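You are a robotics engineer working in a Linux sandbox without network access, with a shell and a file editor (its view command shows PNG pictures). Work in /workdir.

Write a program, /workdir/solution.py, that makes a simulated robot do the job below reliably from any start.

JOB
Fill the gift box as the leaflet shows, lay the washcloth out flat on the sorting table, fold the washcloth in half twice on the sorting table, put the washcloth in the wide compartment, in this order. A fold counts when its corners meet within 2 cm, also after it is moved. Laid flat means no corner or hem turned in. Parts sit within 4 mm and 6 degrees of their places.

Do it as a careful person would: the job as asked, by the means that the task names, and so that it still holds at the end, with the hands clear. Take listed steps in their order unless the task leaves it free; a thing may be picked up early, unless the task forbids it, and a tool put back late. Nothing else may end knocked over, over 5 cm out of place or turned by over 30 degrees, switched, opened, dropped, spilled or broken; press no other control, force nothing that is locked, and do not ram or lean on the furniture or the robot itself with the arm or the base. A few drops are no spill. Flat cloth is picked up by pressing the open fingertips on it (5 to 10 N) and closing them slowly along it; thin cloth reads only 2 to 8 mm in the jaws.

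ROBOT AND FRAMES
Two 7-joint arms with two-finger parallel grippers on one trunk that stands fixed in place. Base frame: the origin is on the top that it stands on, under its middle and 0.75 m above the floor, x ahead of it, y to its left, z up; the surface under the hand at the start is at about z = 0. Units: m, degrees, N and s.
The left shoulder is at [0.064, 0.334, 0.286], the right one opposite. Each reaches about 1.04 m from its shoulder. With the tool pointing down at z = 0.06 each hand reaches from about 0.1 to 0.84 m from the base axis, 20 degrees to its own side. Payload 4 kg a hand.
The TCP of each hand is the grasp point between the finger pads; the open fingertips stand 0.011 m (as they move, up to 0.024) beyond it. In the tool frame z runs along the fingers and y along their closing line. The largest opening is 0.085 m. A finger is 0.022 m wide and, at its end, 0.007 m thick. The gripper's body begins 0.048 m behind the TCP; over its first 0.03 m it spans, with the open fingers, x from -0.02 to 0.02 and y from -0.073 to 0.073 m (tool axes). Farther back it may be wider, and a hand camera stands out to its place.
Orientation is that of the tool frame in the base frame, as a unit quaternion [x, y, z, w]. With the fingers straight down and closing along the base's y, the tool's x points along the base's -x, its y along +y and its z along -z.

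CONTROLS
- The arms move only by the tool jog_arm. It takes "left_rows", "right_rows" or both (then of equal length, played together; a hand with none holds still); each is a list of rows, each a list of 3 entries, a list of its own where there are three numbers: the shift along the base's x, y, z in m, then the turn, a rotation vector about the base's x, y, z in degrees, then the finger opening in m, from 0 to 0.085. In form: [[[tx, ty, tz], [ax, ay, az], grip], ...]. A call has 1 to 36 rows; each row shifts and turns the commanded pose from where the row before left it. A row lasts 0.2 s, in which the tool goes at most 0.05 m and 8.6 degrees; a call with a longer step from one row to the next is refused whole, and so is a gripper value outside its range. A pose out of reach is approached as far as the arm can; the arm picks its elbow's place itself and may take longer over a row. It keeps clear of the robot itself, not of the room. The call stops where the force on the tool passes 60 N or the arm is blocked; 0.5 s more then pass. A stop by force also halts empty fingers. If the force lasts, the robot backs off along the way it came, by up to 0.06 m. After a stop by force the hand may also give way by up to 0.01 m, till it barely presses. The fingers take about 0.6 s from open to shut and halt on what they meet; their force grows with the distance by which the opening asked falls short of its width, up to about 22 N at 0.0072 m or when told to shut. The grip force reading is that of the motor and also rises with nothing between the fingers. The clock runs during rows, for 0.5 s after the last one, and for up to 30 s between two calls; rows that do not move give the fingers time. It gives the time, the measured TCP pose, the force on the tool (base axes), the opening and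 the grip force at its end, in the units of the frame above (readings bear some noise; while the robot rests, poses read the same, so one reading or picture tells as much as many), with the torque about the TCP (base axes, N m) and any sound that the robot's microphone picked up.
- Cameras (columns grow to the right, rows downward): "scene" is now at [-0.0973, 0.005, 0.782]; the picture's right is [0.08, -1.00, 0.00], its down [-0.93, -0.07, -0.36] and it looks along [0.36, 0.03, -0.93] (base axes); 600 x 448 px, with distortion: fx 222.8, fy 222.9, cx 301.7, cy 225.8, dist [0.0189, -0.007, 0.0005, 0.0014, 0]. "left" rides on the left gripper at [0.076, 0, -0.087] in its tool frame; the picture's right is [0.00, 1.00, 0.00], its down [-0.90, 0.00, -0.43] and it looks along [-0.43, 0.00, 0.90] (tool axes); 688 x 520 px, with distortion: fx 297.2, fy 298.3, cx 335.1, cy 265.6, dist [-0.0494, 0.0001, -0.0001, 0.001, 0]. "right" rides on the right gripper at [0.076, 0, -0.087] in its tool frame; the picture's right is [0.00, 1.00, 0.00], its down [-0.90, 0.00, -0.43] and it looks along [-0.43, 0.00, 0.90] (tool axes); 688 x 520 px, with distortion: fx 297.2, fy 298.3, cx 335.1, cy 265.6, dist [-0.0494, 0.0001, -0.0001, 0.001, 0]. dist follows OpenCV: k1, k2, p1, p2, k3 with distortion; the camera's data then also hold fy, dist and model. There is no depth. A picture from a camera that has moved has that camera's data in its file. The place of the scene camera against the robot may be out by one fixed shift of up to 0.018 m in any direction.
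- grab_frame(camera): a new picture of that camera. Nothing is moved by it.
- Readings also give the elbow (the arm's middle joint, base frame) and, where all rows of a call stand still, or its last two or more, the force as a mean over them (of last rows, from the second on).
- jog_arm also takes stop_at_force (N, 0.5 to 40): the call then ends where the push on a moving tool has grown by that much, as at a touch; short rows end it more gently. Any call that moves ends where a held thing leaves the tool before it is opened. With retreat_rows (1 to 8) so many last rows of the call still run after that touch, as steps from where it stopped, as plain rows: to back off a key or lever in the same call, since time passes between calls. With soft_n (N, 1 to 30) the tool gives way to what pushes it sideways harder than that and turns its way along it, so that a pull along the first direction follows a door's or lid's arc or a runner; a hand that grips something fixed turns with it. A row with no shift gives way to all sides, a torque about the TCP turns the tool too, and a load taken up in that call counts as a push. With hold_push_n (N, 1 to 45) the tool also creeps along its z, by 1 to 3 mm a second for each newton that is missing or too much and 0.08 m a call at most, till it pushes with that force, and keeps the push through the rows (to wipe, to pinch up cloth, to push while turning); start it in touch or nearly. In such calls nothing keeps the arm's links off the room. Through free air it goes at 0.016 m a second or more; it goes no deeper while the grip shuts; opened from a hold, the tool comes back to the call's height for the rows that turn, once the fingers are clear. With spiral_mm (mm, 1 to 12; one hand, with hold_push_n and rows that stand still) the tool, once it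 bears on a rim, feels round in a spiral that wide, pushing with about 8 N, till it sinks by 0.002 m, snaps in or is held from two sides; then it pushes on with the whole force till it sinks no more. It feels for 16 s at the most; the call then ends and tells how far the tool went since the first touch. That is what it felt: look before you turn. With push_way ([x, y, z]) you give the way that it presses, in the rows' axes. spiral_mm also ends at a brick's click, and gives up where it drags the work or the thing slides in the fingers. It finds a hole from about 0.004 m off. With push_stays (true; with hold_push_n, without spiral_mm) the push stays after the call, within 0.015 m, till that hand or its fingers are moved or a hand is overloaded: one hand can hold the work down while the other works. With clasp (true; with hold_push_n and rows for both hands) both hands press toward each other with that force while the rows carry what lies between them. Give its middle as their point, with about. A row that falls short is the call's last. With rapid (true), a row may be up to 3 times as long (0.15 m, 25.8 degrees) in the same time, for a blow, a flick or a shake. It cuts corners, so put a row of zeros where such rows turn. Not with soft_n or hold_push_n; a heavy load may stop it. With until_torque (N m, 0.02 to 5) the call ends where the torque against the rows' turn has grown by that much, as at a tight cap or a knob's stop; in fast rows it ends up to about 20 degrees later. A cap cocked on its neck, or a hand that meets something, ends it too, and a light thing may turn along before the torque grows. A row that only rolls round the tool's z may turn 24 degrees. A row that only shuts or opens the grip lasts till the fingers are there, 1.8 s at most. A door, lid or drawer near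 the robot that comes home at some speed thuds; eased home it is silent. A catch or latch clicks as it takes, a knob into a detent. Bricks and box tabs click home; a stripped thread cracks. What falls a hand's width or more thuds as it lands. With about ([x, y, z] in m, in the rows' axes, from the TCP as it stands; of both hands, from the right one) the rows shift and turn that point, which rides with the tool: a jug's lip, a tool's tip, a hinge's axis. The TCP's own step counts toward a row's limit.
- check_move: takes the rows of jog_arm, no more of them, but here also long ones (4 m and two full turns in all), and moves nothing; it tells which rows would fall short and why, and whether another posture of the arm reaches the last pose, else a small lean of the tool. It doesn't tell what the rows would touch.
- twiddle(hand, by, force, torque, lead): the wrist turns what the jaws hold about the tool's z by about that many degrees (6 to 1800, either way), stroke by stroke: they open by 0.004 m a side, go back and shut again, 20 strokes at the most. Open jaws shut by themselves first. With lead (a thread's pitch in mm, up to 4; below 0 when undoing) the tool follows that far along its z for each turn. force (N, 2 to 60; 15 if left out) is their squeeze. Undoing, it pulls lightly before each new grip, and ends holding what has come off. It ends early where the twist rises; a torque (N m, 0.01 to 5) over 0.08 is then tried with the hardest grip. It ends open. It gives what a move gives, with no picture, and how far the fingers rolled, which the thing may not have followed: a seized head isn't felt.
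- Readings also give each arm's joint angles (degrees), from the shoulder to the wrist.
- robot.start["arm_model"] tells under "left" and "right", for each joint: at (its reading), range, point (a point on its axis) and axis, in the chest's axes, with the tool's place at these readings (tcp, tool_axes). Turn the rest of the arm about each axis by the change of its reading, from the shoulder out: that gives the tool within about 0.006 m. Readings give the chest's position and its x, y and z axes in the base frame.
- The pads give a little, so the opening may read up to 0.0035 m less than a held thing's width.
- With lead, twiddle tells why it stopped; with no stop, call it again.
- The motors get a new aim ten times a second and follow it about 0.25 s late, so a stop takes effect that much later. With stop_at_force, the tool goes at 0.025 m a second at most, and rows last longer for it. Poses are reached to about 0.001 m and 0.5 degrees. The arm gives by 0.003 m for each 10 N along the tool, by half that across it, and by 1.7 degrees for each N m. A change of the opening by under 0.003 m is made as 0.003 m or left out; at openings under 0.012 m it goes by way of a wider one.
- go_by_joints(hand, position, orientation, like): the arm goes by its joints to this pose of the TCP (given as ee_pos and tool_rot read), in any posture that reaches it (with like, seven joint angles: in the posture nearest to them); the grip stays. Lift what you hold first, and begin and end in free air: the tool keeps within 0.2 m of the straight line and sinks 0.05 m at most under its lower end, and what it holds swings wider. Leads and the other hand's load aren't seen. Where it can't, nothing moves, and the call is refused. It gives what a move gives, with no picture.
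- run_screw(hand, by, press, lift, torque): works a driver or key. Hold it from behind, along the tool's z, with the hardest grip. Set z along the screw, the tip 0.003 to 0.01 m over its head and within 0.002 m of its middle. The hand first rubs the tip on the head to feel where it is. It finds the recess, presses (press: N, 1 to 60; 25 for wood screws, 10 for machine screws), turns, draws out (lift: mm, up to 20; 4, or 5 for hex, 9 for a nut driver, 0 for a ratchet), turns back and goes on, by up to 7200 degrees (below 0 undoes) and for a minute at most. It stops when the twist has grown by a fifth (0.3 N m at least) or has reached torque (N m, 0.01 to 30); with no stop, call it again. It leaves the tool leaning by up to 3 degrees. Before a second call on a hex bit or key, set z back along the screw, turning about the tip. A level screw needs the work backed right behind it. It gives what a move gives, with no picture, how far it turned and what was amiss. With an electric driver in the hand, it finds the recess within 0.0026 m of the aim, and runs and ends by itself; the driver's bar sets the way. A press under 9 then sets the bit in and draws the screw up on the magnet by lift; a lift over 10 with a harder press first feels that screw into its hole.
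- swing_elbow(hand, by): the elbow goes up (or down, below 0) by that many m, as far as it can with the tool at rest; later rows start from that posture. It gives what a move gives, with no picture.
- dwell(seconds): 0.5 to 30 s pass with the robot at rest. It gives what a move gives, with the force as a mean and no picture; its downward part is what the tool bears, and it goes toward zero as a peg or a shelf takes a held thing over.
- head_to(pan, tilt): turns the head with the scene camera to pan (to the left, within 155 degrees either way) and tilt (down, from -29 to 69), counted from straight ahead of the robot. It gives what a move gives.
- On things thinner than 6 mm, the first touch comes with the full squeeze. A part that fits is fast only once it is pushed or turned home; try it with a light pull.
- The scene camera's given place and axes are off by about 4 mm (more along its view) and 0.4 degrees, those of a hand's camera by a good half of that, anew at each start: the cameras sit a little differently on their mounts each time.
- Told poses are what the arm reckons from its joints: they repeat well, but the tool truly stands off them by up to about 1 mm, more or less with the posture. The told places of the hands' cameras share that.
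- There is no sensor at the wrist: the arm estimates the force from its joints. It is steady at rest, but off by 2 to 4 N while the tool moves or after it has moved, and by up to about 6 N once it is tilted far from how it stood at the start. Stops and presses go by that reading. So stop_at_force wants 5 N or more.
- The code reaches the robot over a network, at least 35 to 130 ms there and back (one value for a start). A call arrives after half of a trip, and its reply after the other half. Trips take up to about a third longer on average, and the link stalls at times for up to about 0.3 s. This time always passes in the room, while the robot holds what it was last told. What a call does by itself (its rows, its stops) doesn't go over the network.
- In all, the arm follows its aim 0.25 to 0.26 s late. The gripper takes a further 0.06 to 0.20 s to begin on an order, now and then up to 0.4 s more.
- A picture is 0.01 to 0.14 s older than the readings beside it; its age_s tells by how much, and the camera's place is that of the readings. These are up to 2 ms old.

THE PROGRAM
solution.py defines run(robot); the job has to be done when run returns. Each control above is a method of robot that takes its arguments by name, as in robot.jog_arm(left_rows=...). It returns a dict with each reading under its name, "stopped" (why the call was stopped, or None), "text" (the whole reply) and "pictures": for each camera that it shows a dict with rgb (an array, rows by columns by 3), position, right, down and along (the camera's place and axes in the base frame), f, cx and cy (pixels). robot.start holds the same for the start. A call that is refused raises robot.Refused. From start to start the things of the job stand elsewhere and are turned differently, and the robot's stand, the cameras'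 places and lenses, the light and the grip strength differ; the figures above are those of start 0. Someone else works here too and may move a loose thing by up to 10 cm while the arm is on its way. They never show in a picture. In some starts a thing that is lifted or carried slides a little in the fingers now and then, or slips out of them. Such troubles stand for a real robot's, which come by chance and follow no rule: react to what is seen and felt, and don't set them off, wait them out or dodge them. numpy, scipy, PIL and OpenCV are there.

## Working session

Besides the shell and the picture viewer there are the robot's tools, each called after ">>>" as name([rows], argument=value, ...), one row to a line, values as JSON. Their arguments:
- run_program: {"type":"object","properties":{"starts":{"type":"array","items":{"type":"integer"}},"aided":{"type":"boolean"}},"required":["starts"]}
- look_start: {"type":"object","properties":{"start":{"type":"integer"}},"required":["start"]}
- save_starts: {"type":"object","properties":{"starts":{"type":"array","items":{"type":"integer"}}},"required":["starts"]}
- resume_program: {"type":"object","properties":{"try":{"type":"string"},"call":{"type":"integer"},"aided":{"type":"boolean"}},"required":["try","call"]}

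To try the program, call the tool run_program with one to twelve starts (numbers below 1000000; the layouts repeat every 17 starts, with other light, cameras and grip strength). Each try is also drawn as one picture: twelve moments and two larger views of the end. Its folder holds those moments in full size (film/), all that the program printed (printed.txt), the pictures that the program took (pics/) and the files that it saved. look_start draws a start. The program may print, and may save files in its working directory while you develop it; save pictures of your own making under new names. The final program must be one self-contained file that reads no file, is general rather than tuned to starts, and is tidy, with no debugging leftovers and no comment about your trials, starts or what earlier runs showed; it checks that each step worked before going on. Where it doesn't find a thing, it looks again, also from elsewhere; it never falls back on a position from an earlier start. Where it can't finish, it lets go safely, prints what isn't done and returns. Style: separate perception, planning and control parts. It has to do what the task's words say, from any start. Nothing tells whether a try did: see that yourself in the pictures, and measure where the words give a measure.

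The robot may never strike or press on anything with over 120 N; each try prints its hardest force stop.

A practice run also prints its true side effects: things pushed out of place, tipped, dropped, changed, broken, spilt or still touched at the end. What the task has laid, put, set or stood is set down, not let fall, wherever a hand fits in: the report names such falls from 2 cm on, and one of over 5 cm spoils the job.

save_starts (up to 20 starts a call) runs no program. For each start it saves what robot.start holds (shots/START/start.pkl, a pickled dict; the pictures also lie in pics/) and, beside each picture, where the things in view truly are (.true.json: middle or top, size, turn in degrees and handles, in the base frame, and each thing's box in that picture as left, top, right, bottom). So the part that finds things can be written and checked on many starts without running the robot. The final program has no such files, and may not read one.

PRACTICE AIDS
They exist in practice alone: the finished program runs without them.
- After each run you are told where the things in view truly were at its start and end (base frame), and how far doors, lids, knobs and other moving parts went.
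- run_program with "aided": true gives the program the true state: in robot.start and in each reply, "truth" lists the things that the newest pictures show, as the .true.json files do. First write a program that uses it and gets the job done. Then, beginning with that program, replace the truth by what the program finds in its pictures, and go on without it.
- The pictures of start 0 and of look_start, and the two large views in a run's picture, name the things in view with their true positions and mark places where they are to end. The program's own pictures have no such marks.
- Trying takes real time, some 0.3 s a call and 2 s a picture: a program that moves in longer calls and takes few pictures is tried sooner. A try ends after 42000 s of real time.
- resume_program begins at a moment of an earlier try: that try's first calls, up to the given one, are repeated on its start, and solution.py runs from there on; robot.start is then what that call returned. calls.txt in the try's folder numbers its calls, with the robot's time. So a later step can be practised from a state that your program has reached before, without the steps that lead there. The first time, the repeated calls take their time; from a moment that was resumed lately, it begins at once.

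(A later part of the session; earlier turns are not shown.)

```bash
cd /workdir; cat src/d_view.py src/e_shapes.py src/f_parts.py
```

```text
# ======================================================================================
# Perception: cameras and colours
# ======================================================================================

class View:
    """A picture with its camera."""

    def __init__(self, picture, cast=np.ones(3)):
        self.rgb, self.cast = np.asarray(picture["rgb"]), cast
        self.position = np.array(picture["position"], float)
        axes = np.array([picture[key] for key in ("right", "down", "along")], float)
        self.axes = Rotation.from_matrix(axes).as_matrix()
        self.matrix = np.array([[picture["f"], 0, picture["cx"]],
                                [0, picture.get("fy", picture["f"]), picture["cy"]], [0, 0, 1]])
        self.dist = np.array(picture.get("dist", np.zeros(5)), float)

    def remounted(self, error):
        """This view with its camera shifted (m) and turned (rad) in its own axes."""
        view = copy.copy(self)
        view.position = self.position + error[:3] @ self.axes
        view.axes = Rotation.from_rotvec(error[3:]).as_matrix().T @ self.axes
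        return view

    def project(self, points):
        local = (np.asarray(points) - self.position) @ self.axes.T
        depth = np.maximum(local[..., 2], 1e-4)
        x, y = local[..., 0] / depth, local[..., 1] / depth
        k1, k2, p1, p2 = self.dist[:4]
        r2 = np.minimum(x * x + y * y, 4.0)
        k = 1 + k1 * r2 + k2 * r2 * r2
        x, y = (x * k + 2 * p1 * x * y + p2 * (r2 + 2 * x * x),
                y * k + p1 * (r2 + 2 * y * y) + 2 * p2 * x * y)
        pixels = np.stack([x, y], -1) * np.diag(self.matrix)[:2] + self.matrix[:2, 2]
        return np.clip(pixels, -1e4, 1e4)

    def rays(self, pixels):
        flat = cv2.undistortPoints(np.array(pixels, float).reshape(-1, 1, 2), self.matrix, self.dist)
        return np.column_stack([flat.reshape(-1, 2), np.ones(len(flat))]) @ self.axes

    def on_level(self, pixels, z):
        """Where the pixels' rays meet the level at height z."""
        rays = self.rays(pixels)
        return self.position + rays * (z - self.position[2]) / rays[:, 2:]

    @cached_property
    def log_rgb(self):
        return np.log(cv2.GaussianBlur(self.rgb.astype(np.float32), (0, 0), 0.7) + 4)

    @cached_property
    def magenta(self):
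        """Red and blue against green: little changed by shadow or by warm or cold light."""
        return self.log_rgb @ np.float32([1, -2, 1])

    @cached_property
    def past_fingers(self):
        """The part of a hand camera's picture that open fingers leave free."""
        rows, columns = np.indices(self.rgb.shape[:2])
        x = (columns - self.matrix[0, 2]) / self.matrix[0, 0]
        y = (rows - self.matrix[1, 2]) / self.matrix[1, 1]
        return (y < 0.11) | ((abs(x) < 0.3) & (y < 0.58))

    @cached_property
    def white(self):
        """The darkest channel, as a share of what is bright in the picture."""
        darkest = cv2.GaussianBlur(self.rgb.astype(np.float32), (0, 0), 0.6).min(2)
        return darkest / np.percentile(darkest, 95)

    @cached_property
    def hsv(self):
        """Hue (degrees), saturation and value, freed of the camera's colour cast."""
        neutral = cv2.GaussianBlur(self.rgb.astype(np.float32), (0, 0), 0.7) / (255 * self.cast)
        return cv2.cvtColor(neutral.astype(np.float32), cv2.COLOR_RGB2HSV)

    @cached_property
    def brown(self):
        """Red against green, which tells card from wood; dulled where a jar's colour shows."""
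        red = cv2.GaussianBlur(self.log_rgb @ np.float32([1, -1, 0]), (0, 0), 0.7)
        red -= math.log(self.cast[0] / self.cast[1])
        gaudy = (self.hsv[..., 1] > 0.68) | (abs(wrap(self.hsv[..., 0] - 40)) > 35) | (red > 0.45)
        return np.where(gaudy, 0.12, np.maximum(red, 0.08))

    @staticmethod
    def at_pixels(image, pixels):
        """Values of `image` at pixels; 0 outside."""
        flat = np.reshape(pixels, (-1, pixels.shape[-2], 2)).astype(np.float32)
        values = cv2.remap(np.asarray(image, np.float32), flat, None, cv2.INTER_LINEAR)
        return values.reshape(pixels.shape[:-1] + image.shape[2:])

    def sample(self, image, points):
        """Values of `image`, which is as large as the picture, at points in the room."""
        return self.at_pixels(image, self.project(points))


class Grid:
    """A raster on a level of the room, for pictures seen from straight above."""

    def __init__(self, frame, u_range, v_range, cell):
        self.frame, self.cell = frame, cell
        self.u, self.v = np.arange(*u_range, cell), np.arange(*v_range, cell)

    def points(self, z):
        u, v = np.meshgrid(self.u, self.v)
        return self.frame.to_base(np.stack([u, v, np.full_like(u, z)], -1))

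    def to_base(self, cells, z=0.0):
        """Points in the room for (column, row) pairs."""
        local = np.asarray(cells, float) * self.cell + [self.u[0], self.v[0]]
        return self.frame.to_base(np.concatenate([local, np.full_like(local[..., :1], z)], -1))

    def to_cells(self, points):
        return (self.frame.to_local(points)[..., :2] - [self.u[0], self.v[0]]) / self.cell


# ======================================================================================
# Perception: things of known shape
# ======================================================================================

def search(view, image, marks, centre, reach, yaws, cell=0.003):
    """Frame near `centre` at which `image` best agrees with `marks`, rows of u, v, z, weight."""
    rim = math.ceil(np.linalg.norm(marks[:, :2], axis=1).max() / cell) + 1
    count = 2 * round(reach / cell) + 1
    bounds = np.array([-(count // 2 + rim), count // 2 + rim + 0.5]) * cell
    grid = Grid(Frame(at_height(centre, 0), 0), bounds, bounds, cell)
    levels = {z: view.sample(image, grid.points(z)) for z in set(marks[:, 2])}
    best = (-np.inf, None)
    for yaw in yaws:
        offsets = (marks[:, :2] @ Frame(None, yaw).axes[:2, :2] / cell).round().astype(int) + rim
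        score = sum(weight * levels[z][row:row + count, column:column + count]
                    for (column, row), (z, weight) in zip(offsets, marks[:, 2:].astype(float)))
        if score.max() > best[0]:
            row, column = np.unravel_index(score.argmax(), score.shape)
            best = score.max(), Frame(grid.to_base([column + rim, row + rim]), float(yaw))
    return best[1]


class Edges:
    """Straight borders of a thing in its own frame, cut into short pieces."""

    def __init__(self, borders, piece=0.016):
        """`borders` holds start, end and the side on which the picture's values are higher."""
        points, inward = [], []
        for start, end, side in borders:
            count = max(1, round(math.dist(start, end) / piece))
            points += list(np.linspace(start, end, count * 9).reshape(count, 9, 3))
            inward += [side] * count
        self.points, self.inward = np.array(points), np.array(inward, float)

    def marks(self, gap):
        """Marks for `search`: on the thing and beside it, `gap` from each piece."""
        return np.concatenate([
            np.column_stack([(self.points[:, 4] + sign * gap * self.inward).round(3),
                             np.full(len(self.points), sign)]) for sign in (1, -1)])

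    def sight(self, view, image, frame, reach, contrast):
        """Which pieces show within `reach` metres of their places, their pixels and normals."""
        points = frame.to_base(self.points)
        pixels = view.project(points)
        along = pixels[:, -1] - pixels[:, 0]
        normal = along[:, ::-1] * [1, -1] / (np.linalg.norm(along, axis=1)[:, None] + 1e-9)
        inward = view.project(points[:, 4] + 0.001 * self.inward @ frame.axes) - pixels[:, 4]
        normal *= np.sign((normal * inward).sum(1))[:, None]
        most = max(2.0, reach * view.matrix[0, 0] / math.dist(points.mean((0, 1)), view.position))
        steps = np.arange(-most - 1.5, most + 1.6, 0.25)
        across = pixels[:, :, None] + steps[:, None] * normal[:, None, None]
        profiles = view.at_pixels(image, across).mean(1)
        rise = profiles[:, 8:] - profiles[:, :-8]
        peak = rise[:, 2:-2].argmax(1) + 2
        left, top, right = (rise[np.arange(len(rise)), peak + k] for k in (-2, 0, 2))
        shift = steps[peak + 4] + 0.25 * (right - left) / np.maximum(2 * top - left - right, 1e-9)
        in_view = view.at_pixels(view.past_fingers, across).min((1, 2)) > 0.99
        seen = in_view & (top > contrast) & (top >= np.maximum(left, right))
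        return seen, in_view, pixels[:, 4] + shift[:, None] * normal, normal


@dataclass
class Fit:
    """A fitted frame, the error of the camera's mount, and how well the borders agree."""
    frame: Frame
    mount: np.ndarray
    agreement: float
    pieces: int


MOUNT_SPREAD = np.array([0.002, 0.002, 0.005, 0.004, 0.004, 0.004])
LEVEL_PLAY, NO_PLAY = (0.02, 0.02, 0, 5, 0, 0), (0,) * 6


def fit_edges(sights, frame, reaches, contrast, play=LEVEL_PLAY, mount_free=False):
    """Move `frame` till the borders meet those in the pictures; `sights` are (view, image, edges).

    `play` tells how far the frame may be off, in the order of Frame.moved.
    """
    spread = np.r_[play, MOUNT_SPREAD * mount_free]
    free = np.flatnonzero(spread)
    state = np.zeros(len(free))

    def unpack(state):
        values = np.zeros(len(spread))
        values[free] = state * spread[free]
        return frame.moved(values[:3], *values[3:6]), values[6:]

    def misses(state, found):
        placed, mount = unpack(state)
        return np.concatenate([
            ((view.remounted(mount).project(placed.to_base(edges.points[seen, 4]))
              - pixels[seen]) * normal[seen]).sum(1)
            for (view, _, edges), (seen, _, pixels, normal) in zip(sights, found)])

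    for reach in reaches:
        placed, mount = unpack(state)
        found = [edges.sight(view.remounted(mount), image, placed, reach, contrast)
                 for view, image, edges in sights]
        slack = 0.5 + 100 * reach
        state = least_squares(lambda state: np.r_[misses(state, found) / slack, 0.5 * state], state,
                              loss="cauchy").x
    agreeing = int((abs(misses(state, found)) < 1.2).sum())
    DBG["misses"] = misses(state, found); DBG["found"] = found #DBG
    return Fit(*unpack(state), agreeing / max(1, sum(row[1].sum() for row in found)), agreeing)


def box_walls():
    """Middle lines of the walls' tops, short of the corners, with their normals."""
    u, v = BOX_HALF - BOX_WALL / 2
    return ([((x, 0.006 - v, BOX_RIM), (x, v - 0.006, BOX_RIM), unit(0)) for x in (-u, u)]
            + [((0.006 - u, y, BOX_RIM), (u - 0.006, y, BOX_RIM), unit(90)) for y in (-v, DIVIDER, v)])


RIM = Edges([(start - side * BOX_WALL / 2, end - side * BOX_WALL / 2, side)
             for start, end, normal in box_walls() for side in (normal, -normal)])


def spot_box(view, centre):
    """The box anywhere around `centre`, by the thin white lines of its rim; None if not there."""
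    lines = cv2.morphologyEx(view.log_rgb.min(2), cv2.MORPH_TOPHAT, np.ones((7, 7)))
    lines = cv2.GaussianBlur(np.minimum(lines, 0.25) * view.past_fingers, (0, 0), 1.5)
    marks = np.array([(*point, 1) for start, end, _ in box_walls()
                      for point in np.linspace(start, end, round(math.dist(start, end) / 0.015))])
    frame = search(view, lines, marks, centre, 0.25, range(-180, 180, 2))
    return fit_box([view], frame, mount_free=True)


def fit_box(views, frame, play=LEVEL_PLAY, mount_free=False):
    fit = fit_edges([(view, view.white, RIM) for view in views], frame,
                    (0.007, 0.003, 0.0015), 0.03, play, mount_free)
    return fit if fit.agreement > 0.5 and fit.pieces > 25 else None


FACE_UP = np.array([0, LEAFLET_RIDGE, LEAFLET_HEIGHT]) / math.hypot(LEAFLET_RIDGE, LEAFLET_HEIGHT)
LEAFLET_BORDER = Edges(
    [((0.006 - LEAFLET_HALF_WIDTH, 0, 0), (LEAFLET_HALF_WIDTH - 0.006, 0, 0), unit(90))]
    + [(side * LEAFLET_HALF_WIDTH * unit(0) + 0.01 * FACE_UP,
        side * LEAFLET_HALF_WIDTH * unit(0) + 0.15 * FACE_UP, -side * unit(0)) for side in (-1, 1)])


def spot_leaflet(view, centre, reach=0.22):
    """The leaflet that faces the robot, by the foot and the sides of its white front; or None."""
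    pale = cv2.GaussianBlur(view.log_rgb.min(2), (0, 0), 1.5)
    pale = np.clip(pale, *np.percentile(pale[view.past_fingers], (30, 97)))
    pale = (pale - pale.mean()) * view.past_fingers
    frame = search(view, pale, LEAFLET_BORDER.marks(0.005), centre, reach, range(-130, -9, 2), 0.004)
    fit = fit_edges([(view, view.white, LEAFLET_BORDER)], frame, (0.01, 0.004), 0.03)
    return fit if fit.agreement > 0.5 and fit.pieces > 20 else None


# ======================================================================================
# Perception: jars, strips and the leaflet's plan
# ======================================================================================

# Hue, its tolerance and the least saturation of each jar, under white light.
COLOURS = {"orange": (25, 12, 0.66), "yellow": (49, 11, 0.55), "green": (137, 30, 0.25),
           "blue": (217, 16, 0.36), "purple": (259, 23, 0.22), "pink": (329, 24, 0.2)}
ROUND = np.array([unit(angle) for angle in range(0, 361, 15)])
LID_BORDER = Edges([(LID_RADIUS * a, LID_RADIUS * b, -unit(bearing(a + b)))
                    for a, b in zip(ROUND, ROUND[1:])])


def white_of(view, box):
    """The colour in which this camera shows the white floor of the empty box."""
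    floor = Grid(box, (-0.05, 0.05), (0.02, 0.1), 0.005).points(BOX_FLOOR)
    colour = np.median(view.sample(view.rgb, floor).reshape(-1, 3), axis=0)
    return colour / colour.mean()


def colour_mask(hsv, colour, floor=0.05):
    hue, tolerance, saturation = COLOURS[colour]
    return ((abs(wrap(hsv[..., 0] - hue)) < tolerance) & (hsv[..., 1] > saturation)
            & (hsv[..., 2] > floor))


def patches(mask, least):
    """Contours of the patches in `mask` that have at least so many pixels."""
    mask = cv2.morphologyEx(mask.astype(np.uint8), cv2.MORPH_OPEN, np.ones((3, 3)))
    contours = cv2.findContours(mask, cv2.RETR_EXTERNAL, cv2.CHAIN_APPROX_NONE)[0]
    return [contour[:, 0] for contour in contours if cv2.contourArea(contour) >= least]


def spot_jars(view, colour):
    """Rough places of the patches that have a jar's colour and size, the likeliest first."""
    found = []
    for pixels in patches(colour_mask(view.hsv, colour), 60):
        if view.rays(pixels)[:, 2].max() < -0.2:
            rim = view.on_level(pixels, 0.06)
            area = cv2.contourArea(rim[:, :2].astype(np.float32))
            if 0.0006 < area < 0.0045:
                found.append((abs(area - 0.002), rim.mean(0)))
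    return [place for _, place in sorted(found, key=lambda pair: pair[0])]


def spot_lid(view, colour, centre, z, reach=0.03):
    """Frame on top of the brightest disc of `colour` at about the height `z`."""
    bright = view.hsv[..., 2] ** 2 * colour_mask(view.hsv, colour)
    marks = np.array([(*(radius * way[:2]), z, weight) for way in ROUND[1:]
                      for radius, weight in ((0.008, 0.5), (0.015, 1), (0.021, -1))])
    return Frame(at_height(search(view, bright, marks, centre, reach, [0], 0.001).origin, z), 0.0)


def fit_lid(views, colour, lid, play=(0.01, 0.01, 0.005, 0, 15, 15)):
    """The frame on top of the jar's lid near `lid`, by the lid's rim in `views`; or None."""
    sights = []
    for view in views:
        middle = lid.to_base(0.01 * ROUND)
        if view.sample(colour_mask(view.hsv, colour) & view.past_fingers, middle).mean() < 0.9:
            return None
        own = np.median(view.sample(view.log_rgb, middle), axis=0)
        sights.append((view, -np.sqrt(np.linalg.norm(view.log_rgb - own, axis=2) + 0.3), LID_BORDER))
    fit = fit_edges(sights, lid, (0.004, 0.002, 0.001), 0.02, play)
    DBG["lid_fit"] = fit #DBG
    return fit.frame if fit.pieces > 0.7 * len(views) * len(LID_BORDER.points) else None


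def strip_borders(length, seen_from):
    """Top and ends of the strip's face on its +v (1) or -v (-1) side."""
    u, v = length / 2, seen_from * STRIP_THICKNESS / 2
    return Edges([((0.004 - u, v, 0), (u - 0.004, v, 0), -UP)]
                 + [((side * u, v, -0.036), (side * u, v, -0.002), -side * unit(0))
                    for side in (-1, 1)], piece=0.008)


def fit_strip(views, length, strip, share=0.7, play=LEVEL_PLAY):
    """The frame on top of the strip near `strip`, if so much of its silhouette shows; or None."""
    sights = [(view, view.brown - 0.2 * view.log_rgb[..., 1],
               strip_borders(length, np.sign(strip.to_local(view.position)[1]))) for view in views]
    fit = fit_edges(sights, strip, (0.005, 0.002, 0.001), 0.015, play)
    DBG["strip_fit"] = fit #DBG
    return fit.frame if fit.pieces > share * sum(len(edges.points) for *_, edges in sights) else None


def spot_strip(view, length, centre, reach, box):
    """A strip that stands in a holder, by its brown face against the board; None if not there."""
    u, heights = length / 2, (0.022, 0.032, 0.042)
    marks = np.array([(x, 0, z, 1) for x in np.linspace(0.004 - u, u - 0.004, 12) for z in heights]
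                     + [(x, 0, 0.058, -1.5) for x in np.linspace(-u, u, 12)]
                     + [(side * (u + 0.006), 0, z, -3) for side in (-1, 1) for z in heights])
    brown = view.brown.copy()
    outline = box.to_base(list(itertools.product(*zip([*-BOX_HALF, 0], [*BOX_HALF, BOX_RIM]))))
    cv2.fillConvexPoly(brown, cv2.convexHull(view.project(outline).astype(np.int32)), 0.1)
    frame = search(view, brown, marks, centre, reach, range(-90, 90, 3), 0.002)
    frame.origin[2] = HOLDER_FLOOR + STRIP_HEIGHT
    return fit_strip([view], length, frame, 0.5)


def read_plan(view, leaflet):
    """The colours in the leaflet's view from above: the row at the divider, then the outer one."""
    cell = 0.001
    u, up = np.meshgrid(np.arange(-LEAFLET_HALF_WIDTH, LEAFLET_HALF_WIDTH, cell),
                        np.arange(0, 0.15, cell))
    face = leaflet.to_base(u[..., None] * unit(0) + up[..., None] * FACE_UP)
    hsv = view.sample(view.hsv, face) * view.sample(view.past_fingers, face)[..., None]
    hsv[..., 0] = view.at_pixels(view.hsv[..., 0], view.project(face).round())
    hsv[..., 1] *= 1.25
    discs = {}
    for colour in COLOURS:
        circles = [(cv2.minEnclosingCircle(pixels), cv2.contourArea(pixels))
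                   for pixels in patches(colour_mask(hsv, colour), 60)]
        discs[colour] = [np.array(centre) for (centre, radius), area in circles
                         if area > 0.6 * math.pi * radius ** 2]
    for centres in itertools.product(*discs.values()):
        order = sorted(zip(discs, centres), key=lambda pair: -pair[1][1])
        rows = [sorted(row, key=lambda pair: pair[1][0]) for row in (order[:3], order[3:])]
        places = np.array([[centre for _, centre in row] for row in rows])
        if max(np.ptp(places[..., 0], axis=0).max(), np.ptp(places[..., 1], axis=1).max()) < 5:
            return [[colour for colour, _ in row] for row in rows]
    return None
```

```bash
cd /workdir; cat src/h_cloth_seen.py src/j_room.py src/y_debug.py
```

```text
# ======================================================================================
# Perception: the washcloth
# ======================================================================================

PINK = 0.26


@dataclass
class Corner:
    """A convex corner of the cloth's outline."""
    point: np.ndarray
    inward: float
    angle: float
    blunt: float
    index: int

    @property
    def flaw(self):
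        """0 for a crisp right angle, 1 and more for what is unlike the corner of a hem."""
        return max(abs(self.angle - 88) / 20, self.blunt / 0.006)


class Outline:
    """The cloth's rim on the table: evenly spaced points, anticlockwise."""

    SPACING = 0.002

    def __init__(self, points, seen):
        lengths = np.r_[0, np.cumsum(np.linalg.norm(np.diff(points, axis=0), axis=1))]
        along = np.arange(0, lengths[-1], self.SPACING)
        self.points = np.column_stack([np.interp(along, lengths, points[:, k]) for k in range(3)])
        self.seen = np.interp(along, lengths, seen.astype(float)) > 0.99
        moments = cv2.moments(self.points[:, :2].astype(np.float32) * 1000)
        self.area = moments["m00"] / 1e6
        self.centre = np.array([moments["m10"], moments["m01"], 0]) / moments["m00"] / 1000

    @property
    def whole(self):
        return self.seen.mean() > 0.97

    def stretch(self, index, start, end):
        """Indices of the points from `start` to `end` metres along the rim from `index`."""
        steps = np.arange(round(start / self.SPACING), round(end / self.SPACING) + 1)
        return (index + steps) % len(self.points)

    def line(self, index, start, end):
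        """Middle and direction of the rim over a stretch."""
        points = self.points[self.stretch(index, start, end)]
        way = np.linalg.svd(points - points.mean(0))[2][0]
        return points.mean(0), way * np.sign(way @ (points[-1] - points[0]))

    @cached_property
    def corners(self):
        reach = round(0.016 / self.SPACING)
        back = self.points - np.roll(self.points, reach, 0)
        ahead = np.roll(self.points, -reach, 0) - self.points
        turn = np.degrees(np.arctan2(np.cross(back, ahead)[:, 2], (back * ahead).sum(1)))
        peaks = (turn > 35) & (turn == ndimage.maximum_filter1d(turn, 2 * reach + 1, mode="wrap"))
        found = []
        for index in np.flatnonzero(peaks):
            if not self.seen[self.stretch(index, -0.012, 0.012)].all():
                continue
            (a, into), (b, out) = self.line(index, -0.03, -0.005), self.line(index, 0.005, 0.03)
            angle = 180 - wrap(bearing(out) - bearing(into)) % 360
            if not 15 < angle < 150:
                continue
            apex = a + into * np.cross(b - a, out)[2] / np.cross(into, out)[2]
            inward = out - into
            near = self.points[self.stretch(index, -0.012, 0.012)]
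            blunt = max(0.0, ((near - apex) @ unit(bearing(inward))).min())
            point = apex + unit(bearing(inward)) * max(0.0, blunt - 0.0015)
            found.append(Corner(point, bearing(inward), angle, blunt, int(index)))
        return found

    def corner_near(self, point, within):
        near = [corner for corner in self.corners if span(corner.point, point) < within]
        return min(near, key=lambda corner: span(corner.point, point), default=None)

    def rectangle(self):
        """Frame and sides of the tightest rectangle around the rim."""
        centre, sides, yaw = cv2.minAreaRect(self.points[:, :2].astype(np.float32) * 1000)
        return Frame(at_height(centre, 0) / 1000, yaw), np.array(sides) / 1000


def find_cloth(view, room, z=0.004, on_hand=True):
    """Outline of the largest pink patch on the table outside the box, or None."""
    bright = cv2.blur(view.rgb.max(2), (3, 3)) > 0.22 * np.median(view.rgb)
    free = view.past_fingers if on_hand else np.ones_like(bright)
    pink = (view.magenta > PINK) & (view.log_rgb[..., 0] > view.log_rgb[..., 2] - 0.05)
    mask = cv2.morphologyEx((pink & bright & free).astype(np.uint8), cv2.MORPH_OPEN, np.ones((2, 2)))
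    mask = np.roll(mask, (-1, -1), (0, 1)) | mask & pink
    open_view = cv2.erode((free & bright).astype(np.uint8), np.ones((7, 7)), borderValue=0)
    best = None
    for contour in cv2.findContours(mask, cv2.RETR_EXTERNAL, cv2.CHAIN_APPROX_NONE)[0]:
        pixels = contour[::-1 if cv2.contourArea(contour, True) > 0 else 1, 0]
        if cv2.contourArea(contour) < 150 or (view.rays(pixels)[:, 2] > -0.2).any():
            continue
        smooth = ndimage.gaussian_filter1d(pixels.astype(float), 1.0, axis=0, mode="wrap")
        outline = Outline(view.on_level(smooth, z), open_view[pixels[:, 1], pixels[:, 0]] > 0)
        if (outline.area > 0.0012 and not room.over_box(outline.centre)
                and (best is None or outline.area > best.area)):
            best = outline
    return best


def flat_corners(outline):
    """The four corners, anticlockwise, if the outline is that of the whole cloth lying flat."""
    corners = sorted((corner for corner in outline.corners if corner.flaw < 1.3),
                     key=lambda corner: -span(corner.point, outline.centre))[:4]
    corners.sort(key=lambda corner: corner.index)
    if len(corners) < 4 or outline.area < 0.93 * CLOTH_SIDE ** 2:
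        return None
    sides = [span(a.point, b.point) for a, b in zip(corners, corners[1:] + corners[:1])]
    return corners if min(sides) > CLOTH_SIDE - 0.018 else None


def cloth_frame(outline, near_yaw):
    """Frame and sides of the rectangle around the cloth, with its u near `near_yaw`."""
    frame, sides = outline.rectangle()
    yaw = near_yaw + wrap(frame.yaw - near_yaw, 90)
    return Frame(frame.origin, yaw), sides if abs(wrap(yaw - frame.yaw, 180)) < 45 else sides[::-1]


def open_side(outline, near_yaw):
    """Frame along the side of a folded cloth that faces the robot, from the middle of that side."""
    frame, sides = cloth_frame(outline, near_yaw)
    ends = [outline.corner_near(frame.to_base([*(sides * [side, -1] / 2), 0]), 0.035)
            for side in (-1, 1)]
    if None in ends:
        raise Failed("the folded cloth has no square corners")
    return Frame(at_height((ends[0].point + ends[1].point) / 2, 0),
                 bearing(ends[1].point - ends[0].point))


def free_hems(outline):
    """Pairs of crisp corners, in anticlockwise order, with a whole straight hem between them."""
    crisp = [corner for corner in outline.corners if corner.flaw < 1]
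    pairs = []
    for a, b in zip(crisp, crisp[1:] + crisp[:1]):
        length = span(a.point, b.point)
        along_rim = (b.index - a.index) % len(outline.points) * outline.SPACING
        if abs(length - CLOTH_SIDE) < 0.025 and along_rim < 1.12 * length:
            pairs.append((a, b))
    return pairs


# ======================================================================================
# Planning: room and reach
# ======================================================================================

PARKED = {"left": Pose(np.array([0.42, 0.12, 0.38]), 150.0, np.zeros(3), WIDE_OPEN),
          "right": Pose(np.array([0.25, -0.7, 0.28]), 135.0, np.zeros(3), WIDE_OPEN)}


@lru_cache
def hand_hull(opening):
    """Points on the outside of the gripper, its camera and the wrist, in the tool frame."""
    tip, half = finger_length(opening), opening / 2
    edge = np.array([[0.011, half + 0.007, tip], [0.011, half + 0.012, tip - 0.036],
                     [0.02, half + 0.029, tip - 0.041], [0.02, 0.063 + half / 4, -0.055],
                     [0.02, 0.063 + half / 4, -0.065], [0.03, 0.045, -0.085]])
    finger = np.concatenate([np.linspace(a, b, count, endpoint=False)
                             for a, b, count in zip(edge, edge[1:], (8, 4, 4, 2, 4))] + [edge[-1:]])
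    fingers = [finger * [x, y, 1] for x in (-1, -0.33, 0.33, 1) for y in (-1, 1)]
    blocks = [list(itertools.product(*sides)) for sides in (
        ((0.064, 0.098), (-0.016, 0.016), (-0.113, -0.08)),
        ((-0.056, -0.028), (-0.02, 0.02), (-0.117, -0.08)),
        ((0.078,), (-0.046, 0, 0.046), (-0.166, -0.14)))]
    wrist = [unit(angle) * POST_RADIUS + UP * z for angle in range(0, 360, 45)
             for z in np.arange(-0.31, -0.09, 0.035)]
    return np.concatenate(fingers + blocks + [wrist])


def block_distance(points, low, high):
    beyond = np.maximum(np.subtract(low, points), np.subtract(points, high))
    return np.linalg.norm(np.maximum(beyond, 0), axis=-1) + np.minimum(beyond.max(-1), 0)


def post_distance(points, foot, radius, height):
    aside = np.linalg.norm(points[..., :2] - np.asarray(foot)[:2], axis=-1) - radius
    return np.maximum(aside, points[..., 2] - height)


class Room:
    """What the hands and the cloth have to keep clear of."""

    def __init__(self):
        self.leaflet = None
        self.box = None
        self.jars = {}
        self.partitions = []

    def over_box(self, point):
        return self.box is not None and (abs(self.box.to_local(point)[:2]) < BOX_HALF).all()

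    @staticmethod
    def to_robot(points, reserve):
        mast = np.minimum(post_distance(points, (0, 0), POST_RADIUS, 0.06),
                          block_distance(points, (-0.1, -0.028, 0.05), (0.066, 0.028, 0.1)))
        pole = block_distance(points, (-0.12, -0.025, 0.1), (0.015, 0.025, 0.6))
        return np.minimum.reduce([mast, pole] + [
            post_distance(points, SHOULDER[hand], POST_RADIUS, 0.33) - reserve for hand in HANDS])

    def to_leaflet(self, points):
        u, v, z = np.moveaxis(self.leaflet.to_local(points), -1, 0)
        front = (z * LEAFLET_RIDGE - v * LEAFLET_HEIGHT) / math.hypot(LEAFLET_RIDGE, LEAFLET_HEIGHT)
        faces = np.maximum.reduce([front, v - LEAFLET_DEPTH, z - LEAFLET_HEIGHT])
        side = abs(u) - LEAFLET_HALF_WIDTH
        return np.where((side > 0) & (faces > 0), np.hypot(side, faces), np.maximum(side, faces))

    def to_box(self, points):
        local = self.box.to_local(points)
        return np.minimum(
            block_distance(local, (*-BOX_HALF, -1), (*BOX_HALF, BOX_RIM)),
            block_distance(local, (*(-BOX_HALF - 0.012), -1), (*(BOX_HALF + 0.012), 0.02)))

    def to_walls(self, points):
        """Distance to the open box: its floor, its walls and the strips that are in it."""
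        local = self.box.to_local(points)
        ends = [(start, end) for start, end, _ in box_walls()] + self.partitions
        return np.minimum.reduce([local[..., 2] - BOX_FLOOR] + [
            block_distance(local, np.minimum(start, end) - [0.002, 0.002, 1],
                           np.maximum(start, end) + [0.002, 0.002, 0]) for start, end in ends])

    def distance(self, points, reserve=0.0, inside=False):
        points = np.asarray(points)
        distances = [self.to_robot(points, reserve)]
        if self.leaflet:
            distances.append(self.to_leaflet(points))
        if self.box:
            distances.append(self.to_walls(points) if inside else self.to_box(points))
        for lid in self.jars.values():
            distances += [post_distance(points, lid, LID_RADIUS + 0.001, lid[2]),
                          post_distance(points, lid, JAR_RADIUS, lid[2] - 0.016)]
        return np.minimum.reduce(distances)

    def clearance(self, *poses, inside=False):
        """Least room around the hand; the robot keeps a reserve of its own from its posts."""
        hulls = [pose.p + hand_hull(pose.grip) @ pose.rot.T for pose in poses]
        return self.distance(np.concatenate(hulls), 0.013, inside).min()


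def in_reach(hand, pose):
    """Whether the arm, elbow up, can take the pose with the yaw as it is counted."""
    way = pose.rot[:, 2]
    arm = pose.p - WRIST_TO_TCP * way - SHOULDER[hand]
    length = np.linalg.norm(arm)
    if not 0.252 < length < UPPER_ARM + FOREARM - 0.008:
        return False
    along = arm / length
    across = UP - along * along[2]
    part = (length ** 2 + UPPER_ARM ** 2 - FOREARM ** 2) / (2 * length)
    elbow = along * part + across / np.linalg.norm(across) * math.sqrt(UPPER_ARM ** 2 - part ** 2)
    bend = math.degrees(math.acos(np.clip((arm - elbow) @ way / FOREARM, -1, 1)))
    return bend < 114 and 10 < pose.yaw - wrist_bearing(hand, pose) < 350


def leans(most, step=5):
    """Level lean vectors up to `most` degrees, the smallest first."""
    return [np.zeros(3)] + [unit(way) * size for size in range(step, most + 1, step)
                            for way in range(0, 360, 30)]


def plan_pose(room, hand, tip, yaw, lean=(0, 0, 0), grips=(0.0,), margin=0.008, most=40):
    """The pose nearest to the wanted lean that has its fingertips at `tip`, or None."""
    for extra in leans(most):
        poses = [Pose.from_tip(tip, yaw, extra + lean, grip) for grip in grips]
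        if in_reach(hand, poses[0]) and room.clearance(*poses) > margin:
            return poses[0]
    return None


def plan_view(room, hand, target, height, yaws):
    """An open hand whose camera is `height` above `target`, with it in the free part of the picture."""
    for extra in leans(30):
        for yaw in yaws:
            pose = Pose(np.zeros(3), yaw, extra, WIDE_OPEN)
            camera = pose.rot @ [CAMERA_OFFSET, 0, -CAMERA_HEIGHT]
            sight = pose.rot @ [-0.14, 0, 1]
            pose = wound(hand, pose.shifted(target - camera - sight * height))
            if in_reach(hand, pose) and room.clearance(pose) > 0.025:
                return pose
    raise Failed("no place to look from")


def plan_route(room, start, goal, lowest=0.09):
    """Poses that lead from `start` to `goal` over whatever stands between."""
    def clear(a, b):
        return room.clearance(*(a.blend(b, share) for share in np.linspace(0, 1, 13)))

    need = min(0.025, room.clearance(start) - 0.003, room.clearance(goal) - 0.003)
    for height in np.arange(lowest, 0.4, 0.04):
        up = start.raised(max(0.0, height - start.p[2]))
        over = goal.raised(max(0.0, height - goal.p[2]))
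        if clear(up, over) > need:
            break
    return [pose for pose, end in ((up, start), (over, goal)) if pose.p[2] > end.p[2]] + [goal]


import pickle, os
DBG = dict(n=0, truth={}, verbose=False)
S2 = math.sqrt(.5)
import builtins
def print(*a):
    if os.path.exists('/workdir/src') and os.getcwd() == '/workdir': return builtins.print(*a)
    with open('log.txt', 'a') as f: builtins.print('[%d]' % DBG['n'], *a, file=f)
def ab(p): return np.round([S2 * (p[0] - p[1]), S2 * (p[0] + p[1]), p[2]], 3).tolist()
def P(a, b, z=0.0): return np.array([S2 * (a + b), S2 * (b - a), z])
def note_truth(reading):
    seen = {}
    for t in reading.get('truth') or []: seen.setdefault(t['name'], []).append(t)
    DBG['truth'].update(seen)
def log_picture(arms, camera, reply):
    DBG['n'] += 1; note_truth(reply); DBG['pic'] = reply['pictures'][camera]
    p = dict(reply['pictures'][camera]); rgb = p.pop('rgb')
    cv2.imwrite('v%03d.png' % DBG['n'], rgb[:, :, ::-1])
    pickle.dump(dict(p, truth=reply.get('truth'), camera=camera, mount=arms.mount[camera], cast=arms.cast[camera], t=arms.reading['t']), open('v%03d.pkl' % DBG['n'], 'wb'))
def log_jog(arms, steps, trouble):
    if DBG['verbose'] or (trouble and 'force on' not in trouble and 'grown' not in trouble):
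        for h in steps:
            q = arms.pose(h)
            print('   jog', h, 't', arms.reading['t'], ab(q.p), 'goal', ab(steps[h][-1].p), 'yaw %.0f/%.0f' % (q.yaw, steps[h][-1].yaw), 'F', arms.force(h), 'op', arms.opening(h), (trouble or '')[:110])
        if trouble and 'short' in trouble: print('    ', [l[:250] for l in arms.reading['text'].split('\n') if 'reach' in l])
def true_corners():
    t = DBG['truth'].get('washcloth')
    return np.array(t[0]['own_corners']) if t else None
def true_gap(p):
    C = true_corners()
    if C is None: return ''
    d = np.linalg.norm((C - p)[:, :2], axis=1); return 'c%d:%.0fmm' % (d.argmin(), d.min() * 1000)
def true_cloth():
    t = DBG['truth'].get('washcloth')
    return ('open %.2f top %.3f' % (t[0]['lies_open'], t[0]['top_z']), [ab(c) for c in t[0]['own_corners']]) if t else ''
def fold_report():
    t = DBG['truth']['washcloth'][0]; C = np.array([ab(c) for c in t['own_corners']])
    D = np.linalg.norm(C[:, None] - C[None], axis=2); H = np.linalg.norm((C[:, None] - C[None])[..., :2], axis=2); near = D < 0.1
    return 'gap3d %.3f xy %.3f top %.3f' % (D[near].max(), H[near].max(), t['top_z']), C.tolist()
def log_outline(arms, hand, outline):
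    v = View(DBG['pic']); im = cv2.convertScaleAbs(v.rgb[:, :, ::-1].copy(), alpha=1.3)
    if outline is not None:
        for c in outline.corners:
            q = tuple(v.project(c.point).astype(int).tolist()); cv2.circle(im, q, 6, (0, 255, 255), 1); cv2.putText(im, '%.0f' % c.angle, (q[0] + 6, q[1]), 0, 0.45, (0, 255, 255), 1)
    if true_corners() is not None:
        for c in true_corners(): cv2.circle(im, tuple(v.project(c).astype(int).tolist()), 2, (0, 255, 0), -1)
    cv2.imwrite('o%03d.jpg' % DBG['n'], im)
def true_leaflet(room):
    L = DBG['truth']['gift leaflet'][0]; room.leaflet = Frame(at_height(L['centre'], 0) - unit(L['yaw'] + 90) * 0.0965, L['yaw'])
def true_room(robot):
    room = Room(); note_truth(robot.start); T = DBG['truth']
    if 'gift box' not in T: T['gift box'] = [dict(centre=[0.327, -0.419, 0], yaw=-45)]
    L = T['gift leaflet'][0]; room.leaflet = Frame(at_height(L['centre'], 0) - unit(L['yaw'] + 90) * 0.0965, L['yaw'])
    B = T['gift box'][0]; room.box = Frame(at_height(B['centre'], 0), B['yaw'])
    return room


def true_part(part, frame):
    ts = DBG['truth'].get(part.name)
    if not ts: return ''
    c = frame.at(0, 0, -part.height / 2); t = min(ts, key=lambda t: math.dist(t['centre'], c)); d = (np.array(t['centre']) - c) * 1e3
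    return '%s y%.1f t%s/%.1f@%.0f' % (np.round([S2 * (d[0] - d[1]), S2 * (d[0] + d[1]), d[2]], 1).tolist(), 0 if part.colour else wrap(t['yaw'] - frame.yaw, 180), t.get('tilt'), frame.tilt, bearing(frame.lean) + 45)
def true_in_hand(part, grasp, frame, arms):
    now = arms.pose('right'); nom = grasp.pose(frame); R = now.rot @ nom.rot.T
    up = R @ frame.axes[2]
    f = Frame(now.p + R @ (frame.origin - nom.p), bearing(R @ frame.axes[0]), unit(bearing(up)) * math.degrees(math.acos(min(1, up[2]))))
    pickle.dump((part.name, part.length, part.colour, f.origin, f.yaw, f.lean, grasp.along), open('h%03d.pkl' % DBG['n'], 'wb'))
    return true_part(part, f) + ' op %.4f' % arms.opening('right')
```

```bash
cd /workdir; cat src/k_cloth_plan.py
```

```text
# ======================================================================================
# Planning: the washcloth
# ======================================================================================

# The cloth is worked on between the camera mast and the post of the right arm.
LANE = at_height(SHOULDER["right"] * 0.45, 0)
HEM_IN_HAND = CLOTH_SIDE - 0.021


@dataclass
class Pinch:
    """One finger pins the cloth inside its rim and the other sweeps the rim against it."""
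    point: np.ndarray
    inward: float
    yaw: float
    lean: np.ndarray
    depth: float = 0.028
    opening: float = 0.038
    force: float = 8.0

    def pose(self, opening, z=0.0):
        pose = Pose.from_tip(at_height(self.point + unit(self.inward) * self.depth, z),
                             self.yaw, self.lean, opening)
        across = pose.rot[:, 1] * np.sign(pose.rot[:, 1] @ unit(self.inward))
        return pose.shifted(-across * opening / 2)


def plan_pinch(room, hand, point, inward, suits=None, lean=0.0, swings=(0, 15, -15), **size):
    """The best pinch of the rim at `point` that is clear and that `suits` what follows."""
    options = sorted(itertools.product(swings, (0, -4, 3), (0, 5, -5, 10, -10, 15, -15)),
                     key=lambda o: abs(o[0]) / 3 + abs(o[1]) + abs(o[2]))
    for swing, more, aside in options:
        way = inward + swing
        for side in (90, -90):
            pinch = Pinch(point, way, way + side,
                          unit(way) * (lean + more) + unit(way + 90) * aside, **size)
            pinch.yaw = wound(hand, pinch.pose(0.0)).yaw
            poses = [pinch.pose(pinch.opening, 0.003), pinch.pose(0.0, 0.003)]
            if (all(in_reach(hand, pose) for pose in poses + [poses[0].raised(0.07)])
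                    and room.clearance(*poses) > 0.002 and (suits is None or suits(pinch))):
                return pinch
    return None


def plan_lane(room):
    """The longest free strip of table through the lane: its far end and its bearing."""
    best = None
    for way in range(-24, 13, 3):
        along = np.arange(0.1, 0.31, 0.005)
        free = room.distance(LANE + along[:, None] * unit(way) + UP * 0.01) > 0.055
        length = along[np.argmin(np.r_[free[:-1], False])]
        if best is None or length - 0.0005 * abs(way + 6) > best[0]:
            best = length - 0.0005 * abs(way + 6), LANE + unit(way) * length, way
    return best[1:]


def plan_way(room, hand, marks, lean=(0, 0, 0)):
    """Poses through `marks`, pairs of a place for the fingertips and a yaw, leant as needed."""
    poses = []
    for tip, yaw in marks:
        pose = plan_pose(room, hand, tip, yaw, poses[-1].lean * 0.7 if poses else lean, margin=0.01)
        if pose is None:
            raise Failed("no room to carry the cloth")
        poses.append(pose)
    return poses


def plan_trail(room, lane):
    """The left hand hangs the cloth over the far end of the lane and trails it to the near end."""
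    far, way = lane
    marks = [(0.0, 0.385), (0.01, 0.35), (0.12, 0.25), (0.18, 0.195), (0.24, 0.14), (0.33, 0.035)]
    return plan_way(room, "left", [(far - unit(way) * along + UP * z, way + 90 - 60 * along)
                                   for along, z in marks])


def plan_drape(room, spread, right_yaw):
    """Hung by two opposite corners, the cloth is draped so that a third lands in the open."""
    shared = [(0.03, 0.25), (0.06, 0.235), (0.055, 0.205), (-0.02, 0.135)]
    left = [spread.at(-0.12, v, z) for v, z in shared + [(-0.11, 0.04)]]
    right = [spread.at(0.15, v, z) for v, z in shared] + [spread.at(0.115, -0.04, 0.045)]
    return {"left": plan_way(room, "left", [(tip, spread.yaw + 90) for tip in left]),
            "right": plan_way(room, "right", [(tip, right_yaw) for tip in right])}


def plan_nudge(room):
    """Poses that ease the leaflet back where it leaves too little table for the cloth, or None."""
    u, v, _ = room.leaflet.to_local(SHOULDER["right"])
    by = min(0.038, v + POST_RADIUS + CLOTH_SIDE + 0.052)
    if by < 0.008:
        return None
    z = 0.03
    touch = z * LEAFLET_RIDGE / LEAFLET_HEIGHT - 0.011
    return [wound("left", Pose.from_tip(room.leaflet.at(u, touch + push, z), room.leaflet.yaw + 90))
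            for push in (-0.015, by)]


def plan_spread(room):
    """Where the flat cloth has most room. The frame's v points from the robot to the leaflet."""
    side = np.linspace(-1, 1, 11)
    rim = np.concatenate([np.column_stack(pair) for one in (np.ones(11), -np.ones(11))
                          for pair in ((side, one), (one, side))]) * CLOTH_SIDE / 2
    rim = np.column_stack([rim, np.full(len(rim), 0.003)])
    u, v = np.meshgrid(np.arange(-0.08, 0.081, 0.008), np.arange(-0.03, 0.031, 0.002))
    shifts = np.column_stack([u.ravel(), v.ravel(), np.zeros(u.size)])
    best = None
    for turn in range(-12, 13, 3):
        post = Frame(at_height(SHOULDER["right"], 0), room.leaflet.yaw + turn)
        centres = post.to_base(shifts + [-0.05, POST_RADIUS + CLOTH_SIDE / 2 + 0.02, 0])
        points = centres[:, None] + rim @ post.axes
        far_corners = room.to_leaflet(points[:, [0, 10]]).min(1) - 0.008
        mast = np.linalg.norm(points[..., :2], axis=-1).min(1) - POST_RADIUS
        hand = room.to_robot(centres + [0.11, -CLOTH_SIDE / 2, 0.2] @ post.axes, 0.03)
        tight = np.minimum.reduce([room.distance(points).min(1), far_corners, hand])
        score = (np.minimum(tight, 0.02) + 0.15 * np.minimum(mast, 0.05)
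                 + 0.1 * np.minimum(room.to_box(points).min(1), 0.04) - 0.0001 * abs(turn))
        if best is None or score.max() > best[0]:
            best = score.max(), Frame(centres[score.argmax()], post.yaw)
    return best[1]


SIDE = {"left": -1, "right": 1}


def square_yaw(hand, pinch, hem, spread):
    """Yaw at which the hem that leaves a pinch toward `hem` runs untwisted to the other hand."""
    wanted = spread.yaw + 90 + 90 * SIDE[hand]
    pad_end = pinch.inward + math.copysign(90, wrap(hem - pinch.inward))
    return pinch.yaw + wrap(wanted - hem) + wrap(hem - pad_end)


def plan_hem_pinch(room, hand, corner, far_end, spread, either_way=True):
    """A pinch of `corner` that lets the hem toward `far_end` be laid; with its square yaw."""
    hem = bearing(far_end - corner.point)
    wanted = (0, 180) if hand == "left" and either_way else (180,)

    def suits(pinch):
        return any(abs(square_yaw(hand, pinch, hem, spread) - spread.yaw - turn) < 1
                   for turn in wanted)

    pinch = plan_pinch(room, hand, corner.point, corner.inward, suits)
    return pinch and (pinch, square_yaw(hand, pinch, hem, spread))


def plan_set_down(room, hand, tip, square, turn, lean):
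    """Pose that sets a held corner down, turned from the `square` yaw by as much of `turn` as fits."""
    for most in (15, 40):
        for share in (1.0, 0.6, 1.4, 1.8, 0.2):
            pose = plan_pose(room, hand, tip, square + turn * share, lean, (0.0, 0.018), 0.003, most)
            if pose is not None:
                return pose
    raise Failed("no room to set the cloth down")


def plan_stretch(spread, squares, width):
    """Poses in which the hands hold one hem `width` long, with the cloth hanging free."""
    return {hand: Pose.from_tip(spread.at(SIDE[hand] * width / 2 + 0.015, 0.05, 0.29),
                                squares[hand] - 20 * SIDE[hand], unit(spread.yaw - 90) * 5)
            for hand in HANDS}


def plan_lay(room, spread, squares, width):
    """Paths on which both hands hang the cloth by one hem and lay it down on `spread`."""
    hanging = CLOTH_SIDE - 0.02
    marks = [(0.09, 0.04), (0.0, 0.03), (0.0, 0.012), (0.045, -0.03), (0.09, -0.073),
             (0.135, -0.118), (0.18, -0.163), (0.215, -0.2)]
    paths = {}
    for hand, side in SIDE.items():
        def tip(along, z):
            return spread.at(side * width / 2, along - CLOTH_SIDE / 2, z)
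        end = plan_set_down(room, hand, tip(hanging + 0.003, 0.008), squares[hand], -45 * side,
                            np.zeros(3))
        yaws = np.interp([along for along, _ in marks], (0.1, hanging),
                         (squares[hand] - 20 * side, end.yaw))
        paths[hand] = plan_way(room, hand, [(tip(along, hanging + above), yaw)
                                            for (along, above), yaw in zip(marks, yaws)]) + [end]
    return paths


FOLD_ARC = [(0.115, 0.125), (0.055, 0.072), (0.012, 0.03), (0.0, 0.0)]


def plan_fold_over(room, hand, target, back, yaws):
    """Poses that carry a held edge down to `target`, coming from the bearing `back`."""
    marks = [(target + unit(back) * along + UP * above, np.interp(along, (0.02, 0.16), yaws[::-1]))
             for along, above in FOLD_ARC]
    return plan_way(room, hand, marks)


FOLDED_WIDTH = CLOTH_SIDE / 2 + 0.005


def end_pinch(strip, aside=0.045, lean=10.0):
    """The pinch for the second fold; `strip` has its origin in the middle of the open side."""
    inward = strip.yaw + 180
    return Pinch(strip.at(CLOTH_SIDE / 2, aside), inward, strip.yaw + 90, unit(inward) * lean)


def plan_strip(room, spread):
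    """Where the cloth should lie after its first fold, so that the hand gets at its far end."""
    best, half = None, CLOTH_SIDE / 2
    rim = [(u, v, 0.01) for u in np.linspace(-half, half, 7) for v in (0, 0.04, 0.09, FOLDED_WIDTH)]
    for u, v in itertools.product(np.arange(-0.06, 0.021, 0.005), np.arange(-0.04, 0.011, 0.005)):
        strip = Frame(spread.at(u, v), spread.yaw)
        pinch = end_pinch(strip)
        set_down = Pose.from_tip(strip.at(0.014 - half, 0.02, 0.016), strip.yaw + 135, grip=0.025)
        rooms = [room.distance(strip.to_base(rim)).min() - 0.008,
                 room.clearance(pinch.pose(pinch.opening, 0.003)), room.clearance(set_down) + 0.01]
        score = min(*rooms, 0.02) + 0.2 * np.minimum(rooms, 0.03).sum() - 0.02 * abs(u)
        if best is None or score > best[0]:
            best = score, strip, rooms
    print("  strip", ab(best[1].origin), np.round(best[2], 3)) #DBG
    return best[1]


def plan_stow(room, pad, pinch):
    """Poses that lift the pad by one edge, hang it into the wide compartment and lay it down."""
    box, half, hanging = room.box, FOLDED_WIDTH / 2, FOLDED_WIDTH - pinch.depth + 0.012
    aside = pad.to_local(pinch.point)[1]
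    start, end = pinch.pose(0.0).tip, pinch.depth - half - 0.004
    yaw = pinch.yaw + box.yaw - pad.yaw
    marks = [(start + unit(pad.yaw) * along + UP * z, pinch.yaw)
             for along, z in ((0.005, 0.045), (0.03, 0.11), (0.08, hanging + BOX_RIM + 0.025))]
    marks += [(box.at(u, WIDE_MIDDLE + aside, z), yaw) for u, z in (
        (0.05, hanging + BOX_RIM + 0.025), (0.05, hanging + BOX_FLOOR + 0.01),
        (end + 0.06, 0.105), (end + 0.018, 0.07), (end, 0.035))]
    poses = []
    for tip, yaw in marks:
        lean = pinch.lean if tip[2] < 0.08 else unit(box.yaw) * 10
        pose = plan_pose(room, "left", tip, yaw, lean, margin=-1)
        if pose is None:
            raise Failed("the compartment is out of reach")
        poses.append(pose)
    return poses
```

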